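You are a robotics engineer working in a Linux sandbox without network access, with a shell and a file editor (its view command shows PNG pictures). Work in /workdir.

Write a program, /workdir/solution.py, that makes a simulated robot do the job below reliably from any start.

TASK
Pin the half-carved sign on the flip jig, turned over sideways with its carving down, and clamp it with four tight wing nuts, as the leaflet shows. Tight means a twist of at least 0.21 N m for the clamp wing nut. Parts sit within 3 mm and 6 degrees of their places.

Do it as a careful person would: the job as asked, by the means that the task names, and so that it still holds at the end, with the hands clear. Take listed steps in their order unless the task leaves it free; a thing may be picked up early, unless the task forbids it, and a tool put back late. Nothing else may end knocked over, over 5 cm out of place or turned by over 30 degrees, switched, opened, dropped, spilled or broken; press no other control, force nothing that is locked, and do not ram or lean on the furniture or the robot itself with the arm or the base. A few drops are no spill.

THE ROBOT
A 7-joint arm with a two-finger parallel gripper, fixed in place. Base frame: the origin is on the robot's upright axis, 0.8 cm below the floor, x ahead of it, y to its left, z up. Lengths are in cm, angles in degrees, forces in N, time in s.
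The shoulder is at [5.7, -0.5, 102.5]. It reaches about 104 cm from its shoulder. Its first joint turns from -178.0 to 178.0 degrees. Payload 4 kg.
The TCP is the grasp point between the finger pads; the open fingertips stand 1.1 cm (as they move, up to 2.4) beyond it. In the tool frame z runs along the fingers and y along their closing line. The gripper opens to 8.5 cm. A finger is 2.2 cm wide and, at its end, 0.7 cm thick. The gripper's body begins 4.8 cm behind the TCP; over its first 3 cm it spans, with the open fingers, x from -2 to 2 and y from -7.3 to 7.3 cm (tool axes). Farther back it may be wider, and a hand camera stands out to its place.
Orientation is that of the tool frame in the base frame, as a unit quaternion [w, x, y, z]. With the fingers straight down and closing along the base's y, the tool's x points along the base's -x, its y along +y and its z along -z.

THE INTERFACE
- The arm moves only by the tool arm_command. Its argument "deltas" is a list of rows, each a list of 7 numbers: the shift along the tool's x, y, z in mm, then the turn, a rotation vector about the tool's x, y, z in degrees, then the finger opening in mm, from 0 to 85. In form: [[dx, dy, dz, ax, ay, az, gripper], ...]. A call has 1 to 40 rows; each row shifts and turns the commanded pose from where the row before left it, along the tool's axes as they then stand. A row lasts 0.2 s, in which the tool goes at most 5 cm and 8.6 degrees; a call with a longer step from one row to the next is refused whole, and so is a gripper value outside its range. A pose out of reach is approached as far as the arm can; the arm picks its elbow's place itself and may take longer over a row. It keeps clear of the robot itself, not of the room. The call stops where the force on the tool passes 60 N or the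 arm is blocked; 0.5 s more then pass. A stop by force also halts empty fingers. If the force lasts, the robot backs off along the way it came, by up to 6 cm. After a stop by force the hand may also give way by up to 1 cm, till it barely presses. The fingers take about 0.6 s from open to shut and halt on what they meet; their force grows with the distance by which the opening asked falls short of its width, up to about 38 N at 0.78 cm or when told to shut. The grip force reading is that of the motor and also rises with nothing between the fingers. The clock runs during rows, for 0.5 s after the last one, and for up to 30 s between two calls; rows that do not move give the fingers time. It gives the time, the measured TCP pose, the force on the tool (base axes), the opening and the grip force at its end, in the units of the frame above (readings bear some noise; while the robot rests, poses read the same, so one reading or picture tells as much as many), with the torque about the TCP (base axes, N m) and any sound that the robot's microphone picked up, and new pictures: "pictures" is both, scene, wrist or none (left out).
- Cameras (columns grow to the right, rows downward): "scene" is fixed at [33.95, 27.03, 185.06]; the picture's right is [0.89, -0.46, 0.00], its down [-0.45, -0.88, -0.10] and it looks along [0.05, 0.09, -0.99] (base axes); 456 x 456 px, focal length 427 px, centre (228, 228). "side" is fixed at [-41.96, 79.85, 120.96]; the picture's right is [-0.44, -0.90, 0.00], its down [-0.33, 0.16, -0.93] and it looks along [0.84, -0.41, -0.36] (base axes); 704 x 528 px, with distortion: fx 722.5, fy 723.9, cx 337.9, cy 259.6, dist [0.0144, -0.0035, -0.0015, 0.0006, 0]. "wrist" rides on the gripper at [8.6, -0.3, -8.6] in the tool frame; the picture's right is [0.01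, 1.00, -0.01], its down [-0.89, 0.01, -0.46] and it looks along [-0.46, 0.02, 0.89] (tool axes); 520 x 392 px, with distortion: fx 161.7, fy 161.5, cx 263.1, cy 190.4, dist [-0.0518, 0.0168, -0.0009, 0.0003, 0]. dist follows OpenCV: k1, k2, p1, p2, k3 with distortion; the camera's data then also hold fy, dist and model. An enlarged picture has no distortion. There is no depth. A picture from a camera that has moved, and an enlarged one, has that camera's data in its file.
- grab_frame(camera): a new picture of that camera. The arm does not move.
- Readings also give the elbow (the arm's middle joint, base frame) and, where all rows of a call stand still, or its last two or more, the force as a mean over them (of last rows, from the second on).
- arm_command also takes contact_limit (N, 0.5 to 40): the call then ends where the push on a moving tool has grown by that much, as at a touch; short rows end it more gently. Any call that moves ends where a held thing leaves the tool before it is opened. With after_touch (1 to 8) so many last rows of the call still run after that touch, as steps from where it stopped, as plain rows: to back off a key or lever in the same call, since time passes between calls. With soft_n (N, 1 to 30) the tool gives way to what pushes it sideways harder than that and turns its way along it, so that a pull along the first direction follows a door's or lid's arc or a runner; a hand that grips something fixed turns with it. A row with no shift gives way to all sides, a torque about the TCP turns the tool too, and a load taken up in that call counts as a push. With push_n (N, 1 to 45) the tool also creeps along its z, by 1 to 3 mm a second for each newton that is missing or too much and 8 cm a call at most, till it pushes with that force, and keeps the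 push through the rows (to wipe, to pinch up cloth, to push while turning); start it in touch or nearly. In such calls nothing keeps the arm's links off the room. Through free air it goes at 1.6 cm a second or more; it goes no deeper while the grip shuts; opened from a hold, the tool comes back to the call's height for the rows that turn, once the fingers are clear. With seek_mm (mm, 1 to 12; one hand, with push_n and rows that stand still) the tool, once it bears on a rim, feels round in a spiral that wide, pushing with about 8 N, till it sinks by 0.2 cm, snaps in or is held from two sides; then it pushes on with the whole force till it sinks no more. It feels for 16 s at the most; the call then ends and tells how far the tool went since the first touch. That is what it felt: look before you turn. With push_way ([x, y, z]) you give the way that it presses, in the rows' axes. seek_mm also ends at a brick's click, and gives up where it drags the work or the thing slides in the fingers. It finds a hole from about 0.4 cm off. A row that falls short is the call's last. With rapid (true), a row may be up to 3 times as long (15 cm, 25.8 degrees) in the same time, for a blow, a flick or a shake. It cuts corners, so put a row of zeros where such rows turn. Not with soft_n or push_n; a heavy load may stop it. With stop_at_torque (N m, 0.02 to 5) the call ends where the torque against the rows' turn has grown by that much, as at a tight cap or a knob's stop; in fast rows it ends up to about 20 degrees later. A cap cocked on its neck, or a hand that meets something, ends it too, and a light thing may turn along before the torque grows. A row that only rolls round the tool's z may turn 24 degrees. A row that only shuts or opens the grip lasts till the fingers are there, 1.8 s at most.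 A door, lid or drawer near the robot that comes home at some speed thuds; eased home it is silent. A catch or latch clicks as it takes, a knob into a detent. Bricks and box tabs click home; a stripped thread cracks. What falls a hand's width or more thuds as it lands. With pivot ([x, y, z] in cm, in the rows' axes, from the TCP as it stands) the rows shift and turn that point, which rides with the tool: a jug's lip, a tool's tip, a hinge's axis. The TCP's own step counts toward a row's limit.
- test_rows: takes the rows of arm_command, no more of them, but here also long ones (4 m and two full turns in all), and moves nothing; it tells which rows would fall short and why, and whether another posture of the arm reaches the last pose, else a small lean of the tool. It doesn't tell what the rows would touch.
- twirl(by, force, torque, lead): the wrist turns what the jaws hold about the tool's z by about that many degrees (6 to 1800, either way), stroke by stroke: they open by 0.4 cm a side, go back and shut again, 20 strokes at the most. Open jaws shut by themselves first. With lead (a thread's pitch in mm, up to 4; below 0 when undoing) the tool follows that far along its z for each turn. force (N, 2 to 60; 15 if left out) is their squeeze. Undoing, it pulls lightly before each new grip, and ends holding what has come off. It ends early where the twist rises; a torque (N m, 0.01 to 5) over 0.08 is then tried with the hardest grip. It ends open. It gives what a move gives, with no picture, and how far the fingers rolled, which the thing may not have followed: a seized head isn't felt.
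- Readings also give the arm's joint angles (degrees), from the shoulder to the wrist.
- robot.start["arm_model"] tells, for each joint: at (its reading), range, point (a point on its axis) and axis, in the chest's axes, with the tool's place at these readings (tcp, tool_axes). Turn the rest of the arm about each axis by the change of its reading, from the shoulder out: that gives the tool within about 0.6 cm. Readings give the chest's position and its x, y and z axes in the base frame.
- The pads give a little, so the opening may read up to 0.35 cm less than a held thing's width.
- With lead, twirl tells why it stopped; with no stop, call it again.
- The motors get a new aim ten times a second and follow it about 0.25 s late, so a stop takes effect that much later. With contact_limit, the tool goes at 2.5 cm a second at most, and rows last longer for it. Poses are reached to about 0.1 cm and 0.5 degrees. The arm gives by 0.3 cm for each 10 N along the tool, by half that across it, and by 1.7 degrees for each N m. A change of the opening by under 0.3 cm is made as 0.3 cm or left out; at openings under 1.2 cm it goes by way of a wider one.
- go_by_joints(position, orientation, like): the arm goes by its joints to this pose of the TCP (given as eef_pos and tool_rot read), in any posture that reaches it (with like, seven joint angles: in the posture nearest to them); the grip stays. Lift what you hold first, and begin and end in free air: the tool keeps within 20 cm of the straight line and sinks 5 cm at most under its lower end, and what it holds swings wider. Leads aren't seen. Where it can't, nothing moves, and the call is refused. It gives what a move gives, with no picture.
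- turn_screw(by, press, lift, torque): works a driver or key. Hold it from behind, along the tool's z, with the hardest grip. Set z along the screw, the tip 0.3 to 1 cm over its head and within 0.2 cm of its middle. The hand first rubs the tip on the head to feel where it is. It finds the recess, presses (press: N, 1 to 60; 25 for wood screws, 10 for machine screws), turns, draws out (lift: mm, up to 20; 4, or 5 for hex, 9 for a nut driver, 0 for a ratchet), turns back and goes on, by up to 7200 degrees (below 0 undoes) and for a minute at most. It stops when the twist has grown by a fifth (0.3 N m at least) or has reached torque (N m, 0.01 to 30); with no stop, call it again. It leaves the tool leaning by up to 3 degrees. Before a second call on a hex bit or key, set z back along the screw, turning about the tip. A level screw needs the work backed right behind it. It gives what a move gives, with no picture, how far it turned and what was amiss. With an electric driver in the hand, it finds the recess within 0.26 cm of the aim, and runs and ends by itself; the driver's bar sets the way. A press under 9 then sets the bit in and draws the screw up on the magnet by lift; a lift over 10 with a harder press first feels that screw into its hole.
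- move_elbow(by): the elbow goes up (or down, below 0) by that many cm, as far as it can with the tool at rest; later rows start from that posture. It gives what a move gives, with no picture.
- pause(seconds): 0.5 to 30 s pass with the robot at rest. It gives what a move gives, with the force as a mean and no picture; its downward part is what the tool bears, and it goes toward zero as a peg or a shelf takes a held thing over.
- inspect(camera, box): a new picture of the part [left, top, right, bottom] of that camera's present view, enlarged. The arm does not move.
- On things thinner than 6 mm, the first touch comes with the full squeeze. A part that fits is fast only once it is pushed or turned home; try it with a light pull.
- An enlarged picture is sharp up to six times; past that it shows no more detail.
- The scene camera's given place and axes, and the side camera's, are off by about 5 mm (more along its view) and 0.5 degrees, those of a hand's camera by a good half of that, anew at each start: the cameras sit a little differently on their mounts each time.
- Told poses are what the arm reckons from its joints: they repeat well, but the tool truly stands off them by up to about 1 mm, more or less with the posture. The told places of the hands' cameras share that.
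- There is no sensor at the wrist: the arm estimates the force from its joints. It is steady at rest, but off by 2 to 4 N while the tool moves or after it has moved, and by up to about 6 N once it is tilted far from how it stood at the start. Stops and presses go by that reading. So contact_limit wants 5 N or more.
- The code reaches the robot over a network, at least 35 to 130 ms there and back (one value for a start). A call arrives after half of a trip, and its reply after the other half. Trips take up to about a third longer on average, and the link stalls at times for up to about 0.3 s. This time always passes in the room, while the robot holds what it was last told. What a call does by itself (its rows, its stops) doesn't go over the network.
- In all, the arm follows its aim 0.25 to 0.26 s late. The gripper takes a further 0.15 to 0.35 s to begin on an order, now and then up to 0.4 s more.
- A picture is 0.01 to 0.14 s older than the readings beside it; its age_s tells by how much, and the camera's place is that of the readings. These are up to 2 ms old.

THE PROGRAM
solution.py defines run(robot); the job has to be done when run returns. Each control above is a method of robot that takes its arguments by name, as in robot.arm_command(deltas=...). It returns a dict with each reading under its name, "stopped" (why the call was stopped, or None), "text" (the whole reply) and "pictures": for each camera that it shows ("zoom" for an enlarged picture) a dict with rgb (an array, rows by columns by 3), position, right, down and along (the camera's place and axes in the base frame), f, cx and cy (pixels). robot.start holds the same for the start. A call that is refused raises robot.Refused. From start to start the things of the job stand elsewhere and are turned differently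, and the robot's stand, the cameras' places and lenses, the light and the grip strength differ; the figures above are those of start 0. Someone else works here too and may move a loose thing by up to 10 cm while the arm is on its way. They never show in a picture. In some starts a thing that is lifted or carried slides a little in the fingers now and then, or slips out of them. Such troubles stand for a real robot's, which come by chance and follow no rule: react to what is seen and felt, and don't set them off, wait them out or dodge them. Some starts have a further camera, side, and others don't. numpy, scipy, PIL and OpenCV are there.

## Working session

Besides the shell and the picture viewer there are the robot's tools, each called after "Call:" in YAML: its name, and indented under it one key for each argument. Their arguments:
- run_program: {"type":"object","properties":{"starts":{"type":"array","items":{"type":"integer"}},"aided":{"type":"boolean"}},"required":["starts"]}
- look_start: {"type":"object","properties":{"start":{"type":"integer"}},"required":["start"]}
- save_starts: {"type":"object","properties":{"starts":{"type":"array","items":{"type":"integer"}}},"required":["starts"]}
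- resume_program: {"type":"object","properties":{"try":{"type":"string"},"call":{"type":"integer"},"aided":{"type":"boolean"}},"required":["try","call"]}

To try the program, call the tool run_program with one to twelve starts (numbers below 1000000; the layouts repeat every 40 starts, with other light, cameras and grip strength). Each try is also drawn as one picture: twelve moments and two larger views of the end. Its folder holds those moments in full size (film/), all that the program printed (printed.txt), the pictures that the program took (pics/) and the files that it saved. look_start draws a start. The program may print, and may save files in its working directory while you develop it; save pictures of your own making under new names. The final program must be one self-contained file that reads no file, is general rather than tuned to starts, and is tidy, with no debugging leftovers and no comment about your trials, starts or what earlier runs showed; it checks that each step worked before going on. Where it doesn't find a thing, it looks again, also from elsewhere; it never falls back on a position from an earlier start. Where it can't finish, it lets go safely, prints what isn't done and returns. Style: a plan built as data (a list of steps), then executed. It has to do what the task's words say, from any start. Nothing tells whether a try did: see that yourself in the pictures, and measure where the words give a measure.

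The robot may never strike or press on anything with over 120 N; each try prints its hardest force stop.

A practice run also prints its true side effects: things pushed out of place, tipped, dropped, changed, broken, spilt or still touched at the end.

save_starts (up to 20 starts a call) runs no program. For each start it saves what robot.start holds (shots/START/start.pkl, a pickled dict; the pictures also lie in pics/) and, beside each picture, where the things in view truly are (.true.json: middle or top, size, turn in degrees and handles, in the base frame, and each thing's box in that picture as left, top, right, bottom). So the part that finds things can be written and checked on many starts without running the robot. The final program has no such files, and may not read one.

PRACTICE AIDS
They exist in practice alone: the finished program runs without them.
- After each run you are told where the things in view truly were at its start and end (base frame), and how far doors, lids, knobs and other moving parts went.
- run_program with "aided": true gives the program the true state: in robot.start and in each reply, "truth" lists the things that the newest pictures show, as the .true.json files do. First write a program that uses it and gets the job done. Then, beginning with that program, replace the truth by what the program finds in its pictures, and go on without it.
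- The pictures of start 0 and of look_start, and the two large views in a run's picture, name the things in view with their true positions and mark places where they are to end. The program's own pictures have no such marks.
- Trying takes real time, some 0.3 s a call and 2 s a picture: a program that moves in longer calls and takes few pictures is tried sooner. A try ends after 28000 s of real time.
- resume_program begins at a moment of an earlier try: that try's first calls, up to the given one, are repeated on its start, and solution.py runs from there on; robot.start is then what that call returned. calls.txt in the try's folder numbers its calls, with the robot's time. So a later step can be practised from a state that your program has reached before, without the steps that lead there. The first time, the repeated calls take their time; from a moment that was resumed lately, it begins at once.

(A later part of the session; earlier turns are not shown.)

```bash
cd /workdir && echo "runs with sign fitted:"; grep -l "STATE turn the sign\|STATE put on clamp\|TRUE sign" runs/*/log.txt | wc -l; echo "slips:"; for f in $(grep -l "left the tool" runs/*/log.txt); do n=$(grep -n "left the tool" $f | head -1 | cut -d: -f1); echo "$f $(sed -n "$((n-1))p" $f | grep -o " w [0-9.]*") -> $(sed -n "${n}p" $f | grep -o "t=[0-9.]*\|\[[-0-9., ]*\] F\|row [0-9]*" | tr '\n' ' ') $(head -$n $f | grep "# STATE" | tail -1 | cut -c1-45)"; done | cut -c6-150; grep -l "sign.*doesn't hold\|sign.*left the tool" runs/*/printed.txt
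```

```text
runs with sign fitted:
115
slips:
019_start0/log.txt  -> t=76.2 [26.61, 75.33, 84.59] F row 2  [29] # STATE survey
019_start10/log.txt  -> t=72.0 [8.72, 55.63, 83.35] F row 2  [30] # STATE survey
019_start19/log.txt  -> t=88.1 [4.91, 55.16, 82.88] F row 2  [30] # STATE survey
019_start45/log.txt  -> t=75.2 [13.42, 59.68, 83.47] F row 2  [29] # STATE survey
019_start56/log.txt  -> t=68.9 [20.04, 50.54, 83.83] F row 2  [30] # STATE survey
020_start2/log.txt  w 0.0 -> t=104.2 [47.65, 50.97, 86.34] F row 1  [30] # STATE survey
022_start19/log.txt  -> t=625.7 [19.13, 40.96, 84.55] F row 2  [68] # STATE run down
023_start19/log.txt  -> t=600.4 [19.25, 41.1, 84.15] F row 2  
024_start19/log.txt  -> t=764.4 [39.39, 50.75, 84.25] F row 2  
025_start16/log.txt  -> t=680.8 [28.9, 32.22, 83.62] F row 3  [393] # STATE put on clamp 4
025_start5/log.txt  -> t=826.2 [46.51, 44.23, 83.8] F row 2  [451] # STATE put on clamp 4
026_start0/log.txt  w 1.59 -> t=788.9 [31.11, 44.32, 85.68] F row 3  [395] # STATE screw down nut 1
026_start16/log.txt  w 1.48 -> t=589.6 [28.9, 31.42, 83.89] F row 3  [327] # STATE put on clamp 4
026_start2/log.txt  w 1.48 -> t=620.1 [52.86, 50.33, 84.73] F row 2  [368] # STATE put on clamp 4
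026_start7/log.txt  w 1.48 -> t=698.6 [59.58, 32.35, 83.61] F row 3  [358] # STATE put on clamp 4
027_start1/log.txt  w 0.59 -> t=84.0 [43.43, 42.19, 90.96] F row 9  [30] # STATE bring the jig within reach
027_start10/log.txt  w 1.4 -> t=880.8 [28.86, 36.13, 84.44] F row 3  [467] # STATE screw down nut 1
027_start17/log.txt  w 1.37 -> t=777.1 [49.01, 35.19, 83.82] F row 2  [379] # STATE trouble
027_start3/log.txt  w 1.24 -> t=1222.0 [55.16, 51.47, 84.48] F row 1  [598] # STATE screw down nut 2
027_start4/log.txt  w 1.44 -> t=994.8 [30.3, 35.4, 86.21] F row 2  [555] # STATE screw down nut 1
027_start44/log.txt  w 1.41 -> t=910.9 [30.14, 35.43, 86.11] F row 2  [454] # STATE screw down nut 1
027_start47/log.txt  w 1.36 -> t=741.6 [59.62, 32.66, 83.53] F row 3  [409] # STATE put on clamp 4
027_start56/log.txt  w 1.4 -> t=945.9 [30.62, 24.2, 84.04] F row 3  [478] # STATE screw down nut 2
027_start7/log.txt  w 1.4 -> t=690.5 [60.09, 33.68, 83.65] F row 3  [351] # STATE put on clamp 4
028_start14/log.txt  w 1.68 -> t=996.2 [55.89, 29.21, 85.73] F row 3  [573] # STATE examined
028_start19/log.txt  w 1.55 -> t=1445.7 [33.06, 56.22, 84.53] F row 3  [818] # STATE examined
028_start4/log.txt  w 1.56 -> t=1669.6 [34.95, 28.59, 86.18] F row 3  [1015] # STATE examined
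028_start47/log.txt  w 1.41 -> t=864.0 [59.55, 32.28, 83.52] F row 3  [558] # STATE examined
028_start9/log.txt  w 1.4 -> t=1944.4 [23.57, 43.5, 84.28] F row 2  [1002] # STATE examined
030_start1/log.txt  w 1.52 -> t=1447.9 [43.55, 47.51, 85.31] F row 3  [722] # STATE examined
030_start18/log.txt  w 1.44 -> t=834.9 [47.48, 46.12, 84.68] F row 3  [430] # STATE examined
030_start2/log.txt  w 1.52 -> t=797.6 [52.86, 50.38, 84.77] F row 3  [488] # STATE examined
030_start50/log.txt  w 1.6 -> t=952.2 [49.35, 46.35, 84.29] F row 3  [533] # STATE examined
030_start6/log.txt  w 1.28 -> t=1224.4 [35.2, 37.77, 83.67] F row 3  [648] # STATE examined
031_start80/log.txt  w 1.72 -> t=664.8 [52.05, 52.1, 85.76] F row 3  [369] # STATE examined
031_start81/log.txt  w 1.56 -> t=1267.6 [32.93, 27.54, 85.42] F row 3  [603] # STATE examined
031_start82/log.txt  w 1.56 -> t=625.7 [52.89, 50.31, 84.62] F row 3  [354] # STATE examined
031_start83/log.txt  w 1.56 -> t=701.4 [60.55, 46.05, 84.44] F row 3  [369] # STATE examined
031_start85/log.txt  w 1.48 -> t=756.4 [46.43, 44.13, 84.18] F row 2  [387] # STATE examined
031_start86/log.txt  w 1.44 -> t=695.0 [48.25, 51.95, 83.51] F row 3  [337] # STATE examined
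031_start87/log.txt  w 1.41 -> t=669.5 [59.6, 32.27, 83.57] F row 3  [338] # STATE examined
031_start88/log.txt  w 1.57 -> t=943.6 [42.34, 49.42, 85.79] F row 3  [456] # STATE examined
031_start89/log.txt  w 0.6 -> t=84.9 [38.18, 34.47, 89.97] F row 4  [53] # STATE examined
031_start90/log.txt  w 1.61 -> t=810.3 [47.69, 47.22, 84.3] F row 3  [387] # STATE examined
032_start122/log.txt  w 1.35 -> t=837.7 [32.24, 43.07, 84.75] F row 2  [441] # STATE examined
032_start84/log.txt  w 1.47 -> t=685.8 [52.52, 41.39, 86.17] F row 3  [363] # STATE examined
032_start89/log.txt  w 1.35 -> t=785.0 [35.27, 60.22, 84.27] F row 3  [379] # STATE examined
032_start92/log.txt  w 1.4 -> t=1113.8 [47.13, 44.35, 83.9] F row 3  [556] # STATE examined
032_start93/log.txt  w 1.6 -> t=834.1 [25.85, 31.69, 83.81] F row 3  [401] # STATE examined
032_start95/log.txt  w 1.39 -> t=1316.0 [47.94, 54.92, 84.94] F row 3  [615] # STATE examined
032_start96/log.txt  w 1.41 -> t=1151.2 [47.32, 38.06, 83.78] F row 3  [582] # STATE examined
032_start97/log.txt  w 0.0 -> t=86.1 [44.05, 36.26, 89.14] F row 1  [51] # STATE examined
032_start98/log.txt  w 1.44 -> t=741.8 [47.34, 45.89, 84.49] F row 2  [363] # STATE examined
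032_start99/log.txt  w 1.56 -> t=704.9 [19.13, 41.17, 84.48] F row 3  [363] # STATE examined
033_start87/log.txt  w 1.47 -> t=928.2 [41.15, 24.38, 83.54] F row 3  
034_start87/log.txt  w 1.35 -> t=928.4 [41.25, 24.06, 83.55] F row 3  
035_start20/log.txt  w 1.31 -> t=1212.4 [30.47, 32.6, 83.9] F row 3  [553] # STATE examined
035_start21/log.txt  w 1.52 -> t=846.8 [67.19, 35.46, 84.39] F row 3  [375] # STATE examined
035_start22/log.txt  w 1.45 -> t=2112.6 [33.52, 52.51, 84.73] F row 3  [939] # STATE examined
035_start23/log.txt  w 1.55 -> t=1008.4 [27.97, 41.87, 84.02] F row 3  [495] # STATE examined
035_start24/log.txt  w 1.44 -> t=1043.9 [21.71, 34.58, 84.0] F row 3  [525] # STATE examined
035_start25/log.txt  w 1.67 -> t=2242.1 [64.59, 39.96, 83.57] F row 3  [973] # STATE examined
035_start27/log.txt  w 1.52 -> t=762.8 [56.09, 36.25, 85.5] F row 2  [380] # STATE examined
035_start28/log.txt  w 1.4 -> t=853.4 [22.32, 50.37, 83.5] F row 3  [445] # STATE examined
035_start29/log.txt  w 1.47 -> t=812.2 [69.25, 28.51, 85.03] F row 3  [406] # STATE examined
035_start50/log.txt  w 1.44 -> t=757.1 [47.46, 47.42, 84.27] F row 3  [392] # STATE examined
036_start29/log.txt  w 1.61 -> t=923.9 [69.25, 28.54, 84.99] F row 3  [496] # STATE examined
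036_start62/log.txt  w 1.45 -> t=841.9 [33.49, 52.46, 84.69] F row 3  [347] # STATE examined
036_start66/log.txt  w 1.67 -> t=869.7 [30.42, 65.43, 84.3] F row 3  [428] # STATE examined
036_start68/log.txt  w 1.84 -> t=773.5 [36.64, 35.26, 83.46] F row 3  [409] # STATE examined
036_start69/log.txt  w 1.52 -> t=1135.1 [48.16, 27.21, 85.12] F row 3  [605] # STATE examined
037_start120/log.txt  w 1.56 -> t=634.9 [52.04, 52.38, 85.77] F row 3  [332] # STATE examined
037_start121/log.txt  w 1.4 -> t=760.0 [48.67, 41.63, 85.44] F row 2  [341] # STATE examined
037_start122/log.txt  w 1.48 -> t=694.1 [52.82, 50.29, 84.79] F row 3  [352] # STATE examined
037_start123/log.txt  w 1.6 -> t=749.6 [60.74, 46.33, 84.5] F row 3  [420] # STATE examined
037_start124/log.txt  w 1.65 -> t=900.0 [30.29, 35.47, 86.16] F row 3  [408] # STATE examined
037_start125/log.txt  w 1.56 -> t=904.9 [25.05, 36.5, 84.2] F row 2  [490] # STATE examined
037_start126/log.txt  w 1.63 -> t=637.8 [48.24, 51.95, 83.52] F row 3  [327] # STATE examined
037_start128/log.txt  w 1.53 -> t=735.8 [21.43, 42.18, 85.73] F row 2  [345] # STATE examined
037_start130/log.txt  w 1.57 -> t=731.5 [47.59, 47.14, 84.43] F row 3  [362] # STATE examined
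037_start131/log.txt  w 1.39 -> t=799.7 [22.1, 34.36, 85.12] F row 2  [367] # STATE examined
037_start167/log.txt  w 1.32 -> t=745.7 [59.61, 32.2, 83.59] F row 3  [451] # STATE examined
038_start101/log.txt  w 1.63 -> t=924.6 [67.1, 35.86, 84.88] F row 3  [431] # STATE examined
038_start103/log.txt  w 1.51 -> t=807.4 [45.15, 53.87, 84.14] F row 2  [401] # STATE examined
038_start107/log.txt  w 1.48 -> t=1236.1 [42.24, 21.24, 85.56] F row 2  [619] # STATE examined
038_start109/log.txt  w 1.4 -> t=1023.3 [48.12, 27.22, 85.09] F row 3  [488] # STATE examined
038_start132/log.txt  w 1.44 -> t=980.2 [34.44, 27.73, 83.83] F row 3  [504] # STATE examined
038_start134/log.txt  w 1.48 -> t=741.1 [55.83, 29.09, 85.76] F row 3  [372] # STATE examined
038_start135/log.txt  w 1.36 -> t=1234.9 [41.99, 34.51, 84.91] F row 2  [585] # STATE examined
038_start136/log.txt  w 1.54 -> t=815.3 [49.74, 30.82, 83.78] F row 3  [415] # STATE examined
038_start138/log.txt  w 1.53 -> t=782.4 [47.49, 46.05, 84.68] F row 3  [366] # STATE examined
045_start33/log.txt  w 1.36 -> t=702.2 [26.01, 46.17, 85.63] F row 1  [363] # STATE examined
045_start70/log.txt  w 1.52 -> t=741.0 [24.92, 42.06, 83.38] F row 3  [367] # STATE examined
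045_start71/log.txt  w 1.56 -> t=842.9 [37.31, 35.93, 85.53] F row 2  [451] # STATE examined
045_start72/log.txt  w 1.61 -> t=634.7 [39.1, 44.99, 84.87] F row 3  [317] # STATE examined
045_start73/log.txt  w 1.4 -> t=658.8 [25.9, 46.38, 85.5] F row 3  [360] # STATE examined
045_start74/log.txt  w 1.72 -> t=692.4 [44.43, 43.49, 85.77] F row 3  [338] # STATE examined
045_start75/log.txt  w 0.57 -> t=88.5 [57.6, 28.16, 90.2] F row 8  [60] # STATE examined
045_start77/log.txt  w 1.71 -> t=659.4 [35.19, 58.79, 85.52] F row 2  [330] # STATE examined
045_start79/log.txt  w 1.64 -> t=685.6 [40.85, 60.09, 84.62] F row 3  [345] # STATE examined
runs/053_start1028/printed.txt
```

Call:
run_program:
  starts: [1036,1037,1038,1039,1069]

```text
start 1036: the program ran to its end; ended at 1334 s after 760 calls; force stops 0; side effects: none; picture: runs/055_start1036/film.png
truly, at the start (base frame, cm): flip jig middle [40.4, 39.2, 77.5], turned 152.0 degrees; half-carved sign middle [19.3, 51.2, 79.8], turned -40.0 degrees; dowel pin middle [52.3, 17.0, 75.9], turned 146.0 degrees; dowel pin middle [59.0, 11.7, 75.9], turned -46.0 degrees; toe clamp middle [59.5, 33.3, 76.0], turned 49.0 degrees; toe clamp middle [69.7, 6.5, 74.4], turned 106.0 degrees; toe clamp middle [70.7, 29.1, 76.0], turned 38.0 degrees; toe clamp middle [79.6, 24.5, 74.4], turned -27.0 degrees; clamp wing nut middle [53.4, 22.7, 75.7], turned 115.0 degrees; clamp wing nut middle [60.5, 26.9, 75.7], turned 161.0 degrees; clamp wing nut middle [73.0, 12.1, 74.1], turned -121.0 degrees; clamp wing nut middle [66.6, 18.0, 75.7], turned 150.0 degrees; batten board middle [19.4, 52.9, 76.3], turned -39.0 degrees
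truly, at the end (base frame, cm): flip jig middle [39.7, 39.0, 77.5], turned 150.0 degrees; half-carved sign middle [39.7, 39.0, 79.4], turned -30.0 degrees; dowel pin middle [36.5, 33.6, 79.4], turned 173.0 degrees; dowel pin middle [42.8, 44.5, 79.4], turned -17.0 degrees; toe clamp middle [38.1, 28.9, 79.8], turned 149.0 degrees; toe clamp middle [31.8, 32.5, 79.8], turned 150.0 degrees; toe clamp middle [47.6, 45.5, 79.8], turned -30.0 degrees; toe clamp middle [41.3, 49.2, 79.8], turned -29.0 degrees; clamp wing nut middle [31.8, 32.5, 81.3], turned -91.0 degrees; clamp wing nut middle [41.3, 49.1, 81.3], turned -77.0 degrees; clamp wing nut middle [47.6, 45.5, 81.3], turned 90.0 degrees; clamp wing nut middle [38.1, 28.9, 81.3], turned -87.0 degrees; batten board middle [19.4, 52.9, 76.3], turned -39.0 degrees; leaflet middle [71.8, 54.0, 86.7], turned -43.0 degrees; clamp board middle [61.9, 22.3, 74.3], turned -38.0 degrees
The sign is pinned and clamped.

start 1037: the program ran to its end; ended at 1368 s after 756 calls; force stops 0; side effects: none; picture: runs/055_start1037/film.png
truly, at the start (base frame, cm): flip jig middle [26.4, 51.9, 78.9], turned -31.0 degrees; half-carved sign middle [13.4, 71.2, 80.9], turned -26.0 degrees; dowel pin middle [37.1, 31.8, 77.2], turned -23.0 degrees; dowel pin middle [45.4, 27.3, 77.2], turned -165.0 degrees; toe clamp middle [40.2, 44.6, 77.4], turned 138.0 degrees; toe clamp middle [50.3, 29.0, 77.4], turned 12.0 degrees; toe clamp middle [60.7, 55.0, 75.6], turned -95.0 degrees; toe clamp middle [62.0, 33.5, 75.6], turned -115.0 degrees; clamp wing nut middle [37.9, 36.4, 77.0], turned 138.0 degrees; clamp wing nut middle [41.8, 40.0, 77.0], turned -150.0 degrees; clamp wing nut middle [56.4,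 43.2, 77.0], turned 9.0 degrees; clamp wing nut middle [55.4, 24.9, 75.3], turned -135.0 degrees; clamp board middle [46.5, 39.1, 75.5], turned -29.0 degrees
truly, at the end (base frame, cm): flip jig middle [26.4, 51.9, 78.9], turned -30.0 degrees; half-carved sign middle [26.5, 52.0, 81.1], turned 150.0 degrees; dowel pin middle [23.0, 46.0, 81.1], turned 1.0 degrees; dowel pin middle [29.9, 57.9, 81.1], turned -121.0 degrees; toe clamp middle [28.3, 63.0, 81.4], turned -28.0 degrees; toe clamp middle [35.1, 59.0, 81.4], turned -30.0 degrees; toe clamp middle [24.6, 40.9, 81.4], turned 149.0 degrees; toe clamp middle [17.8, 44.9, 81.4], turned 150.0 degrees; clamp wing nut middle [17.8, 44.9, 83.1], turned 133.0 degrees; clamp wing nut middle [28.3, 62.9, 83.1], turned 132.0 degrees; clamp wing nut middle [35.1, 59.0, 83.1], turned -66.0 degrees; clamp wing nut middle [24.6, 40.9, 83.1], turned -61.0 degrees; clamp board middle [46.5, 39.1, 75.5], turned -29.0 degrees; batten board middle [11.3, 71.9, 77.4], turned -58.0 degrees; leaflet middle [42.7, 77.4, 87.9], turned -33.0 degrees
The sign is pinned and clamped.

start 1038: the program ran to its end; ended at 1291 s after 672 calls; force stops 0; side effects: none; picture: runs/055_start1038/film.png
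truly, at the start (base frame, cm): flip jig middle [29.8, 42.4, 77.8], turned -28.0 degrees; half-carved sign middle [6.0, 62.2, 79.8], turned -44.0 degrees; dowel pin middle [39.9, 22.1, 76.1], turned -120.0 degrees; dowel pin middle [46.8, 16.1, 76.1], turned 64.0 degrees; toe clamp middle [46.3, 36.1, 76.3], turned 168.0 degrees; toe clamp middle [54.7, 25.3, 76.3], turned 13.0 degrees; toe clamp middle [56.1, 38.2, 76.3], turned 82.0 degrees; toe clamp middle [60.6, 15.0, 74.5], turned 145.0 degrees; clamp wing nut middle [41.3, 31.9, 75.9], turned 15.0 degrees; clamp wing nut middle [34.1, 19.4, 74.2], turned -135.0 degrees; clamp wing nut middle [67.0, 26.5, 74.2], turned 63.0 degrees; clamp wing nut middle [52.3, 8.7, 74.2], turned -125.0 degrees; clamp board middle [50.4, 27.2, 74.4], turned -41.0 degrees; leaflet middle [56.3, 57.9, 86.8], turned -42.0 degrees
truly, at the end (base frame, cm): flip jig middle [29.8, 42.5, 77.8], turned -27.0 degrees; half-carved sign middle [29.9, 42.5, 79.8], turned 153.0 degrees; dowel pin middle [26.8, 36.6, 79.8], turned -92.0 degrees; dowel pin middle [32.9, 48.5, 79.8], turned 108.0 degrees; toe clamp middle [37.9, 49.8, 80.2], turned -27.0 degrees; toe clamp middle [28.6, 31.8, 80.2], turned 152.0 degrees; toe clamp middle [31.2, 53.4, 80.2], turned -27.0 degrees; toe clamp middle [21.7, 35.2, 80.2], turned 152.0 degrees; clamp wing nut middle [37.9, 49.7, 81.9], turned 4.0 degrees; clamp wing nut middle [28.6, 31.7, 81.9], turned 3.0 degrees; clamp wing nut middle [31.1, 53.3, 81.9], turned -165.0 degrees; clamp wing nut middle [21.7, 35.3, 81.9], turned 21.0 degrees; clamp board middle [50.4, 27.2, 74.4], turned -41.0 degrees; leaflet middle [56.3, 57.9, 86.8], turned -42.0 degrees; batten board middle [8.4, 61.6,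 76.4], turned -39.0 degrees
The sign is pinned and clamped.

start 1039: the program ran to its end; ended at 1322 s after 748 calls; force stops 0; side effects: none; picture: runs/055_start1039/film.png
truly, at the start (base frame, cm): flip jig middle [31.1, 54.0, 78.0], turned -36.0 degrees; half-carved sign middle [7.0, 65.5, 79.7], turned 40.0 degrees; dowel pin middle [42.8, 30.0, 76.2], turned 146.0 degrees; dowel pin middle [51.4, 25.9, 76.2], turned -33.0 degrees; toe clamp middle [37.8, 32.9, 76.4], turned 74.0 degrees; toe clamp middle [57.8, 35.5, 76.4], turned -41.0 degrees; toe clamp middle [68.5, 48.1, 75.7], turned 112.0 degrees; toe clamp middle [58.0, 44.8, 76.4], turned 16.0 degrees; clamp wing nut middle [47.5, 41.8, 76.1], turned 45.0 degrees; clamp wing nut middle [46.9, 46.5, 76.1], turned -31.0 degrees; clamp wing nut middle [48.9, 29.5, 76.1], turned 156.0 degrees; clamp wing nut middle [57.2, 26.5, 76.1], turned -86.0 degrees; batten board middle [9.3, 64.1, 76.3], turned -23.0 degrees
truly, at the end (base frame, cm): flip jig middle [31.3, 54.2, 78.0], turned -36.0 degrees; half-carved sign middle [31.3, 54.2, 80.2], turned 144.0 degrees; dowel pin middle [27.2, 48.5, 80.2], turned -151.0 degrees; dowel pin middle [35.4, 59.9, 80.2], turned -28.0 degrees; toe clamp middle [21.7, 47.9, 80.6], turned 145.0 degrees; toe clamp middle [40.8, 60.5, 80.6], turned -37.0 degrees; toe clamp middle [28.3, 43.1, 80.6], turned 144.0 degrees; toe clamp middle [34.2, 65.2, 80.6], turned -36.0 degrees; clamp wing nut middle [28.3, 43.2, 82.3], turned -22.0 degrees; clamp wing nut middle [40.8, 60.5, 82.3], turned -24.0 degrees; clamp wing nut middle [21.8, 47.9, 82.3], turned 162.0 degrees; clamp wing nut middle [34.2, 65.2, 82.3], turned -17.0 degrees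; clamp board middle [51.9, 38.0, 74.5], turned -25.0 degrees; batten board middle [9.4, 64.1, 76.3], turned -22.0 degrees
screw down nut 3: a part is no longer where it was measured
The sign is pinned and clamped.

start 1069: the program ran to its end; ended at 1590 s after 865 calls; force stops 0; side effects: none; picture: runs/055_start1069/film.png
truly, at the start (base frame, cm): flip jig middle [58.8, 27.9, 78.7], turned -65.0 degrees; half-carved sign middle [44.6, 48.5, 80.6], turned 115.0 degrees; dowel pin middle [58.9, 2.6, 77.0], turned 105.0 degrees; dowel pin middle [63.8, -4.9, 77.0], turned -69.0 degrees; toe clamp middle [60.5, 9.7, 77.2], turned 174.0 degrees; toe clamp middle [65.2, 2.9, 77.2], turned -20.0 degrees; toe clamp middle [86.1, 6.5, 76.8], turned -57.0 degrees; toe clamp middle [79.5, -7.1, 75.5], turned -81.0 degrees; clamp wing nut middle [51.0, 2.8, 75.3], turned 131.0 degrees; clamp wing nut middle [60.7, -2.5, 76.9], turned 45.0 degrees; clamp wing nut middle [64.6, -15.5, 75.2], turned -13.0 degrees; clamp wing nut middle [71.5, -8.5, 75.2], turned 150.0 degrees
truly, at the end (base frame, cm): flip jig middle [58.8, 28.0, 78.7], turned -65.0 degrees; half-carved sign middle [58.8, 28.0, 80.7], turned 115.0 degrees; dowel pin middle [64.8, 30.7, 80.7], turned 127.0 degrees; dowel pin middle [52.8, 25.2, 80.7], turned -46.0 degrees; toe clamp middle [69.4, 28.7, 81.1], turned -66.0 degrees; toe clamp middle [48.2, 27.2, 81.1], turned 115.0 degrees; toe clamp middle [51.4, 20.3, 81.1], turned 115.0 degrees; toe clamp middle [66.2, 35.5, 81.1], turned -65.0 degrees; clamp wing nut middle [48.2, 27.2, 82.7], turned -114.0 degrees; clamp wing nut middle [69.4, 28.7, 82.7], turned 46.0 degrees; clamp wing nut middle [51.3, 20.4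, 82.7], turned 47.0 degrees; clamp wing nut middle [66.2, 35.5, 82.7], turned -131.0 degrees; clamp board middle [70.1, 4.6, 75.4], turned -57.0 degrees; batten board middle [45.8, 46.8, 77.3], turned -60.0 degrees; leaflet middle [86.5, 40.5, 87.8], turned -62.0 degrees
put on clamp 4: a part is not where it was seen
The sign is pinned and clamped.
```

```bash
cd /workdir && md5sum solution.py exp/final_049.py
```

```text
593fc330ad83a406b134c32bf8fd38b9  solution.py
593fc330ad83a406b134c32bf8fd38b9  exp/final_049.py
```

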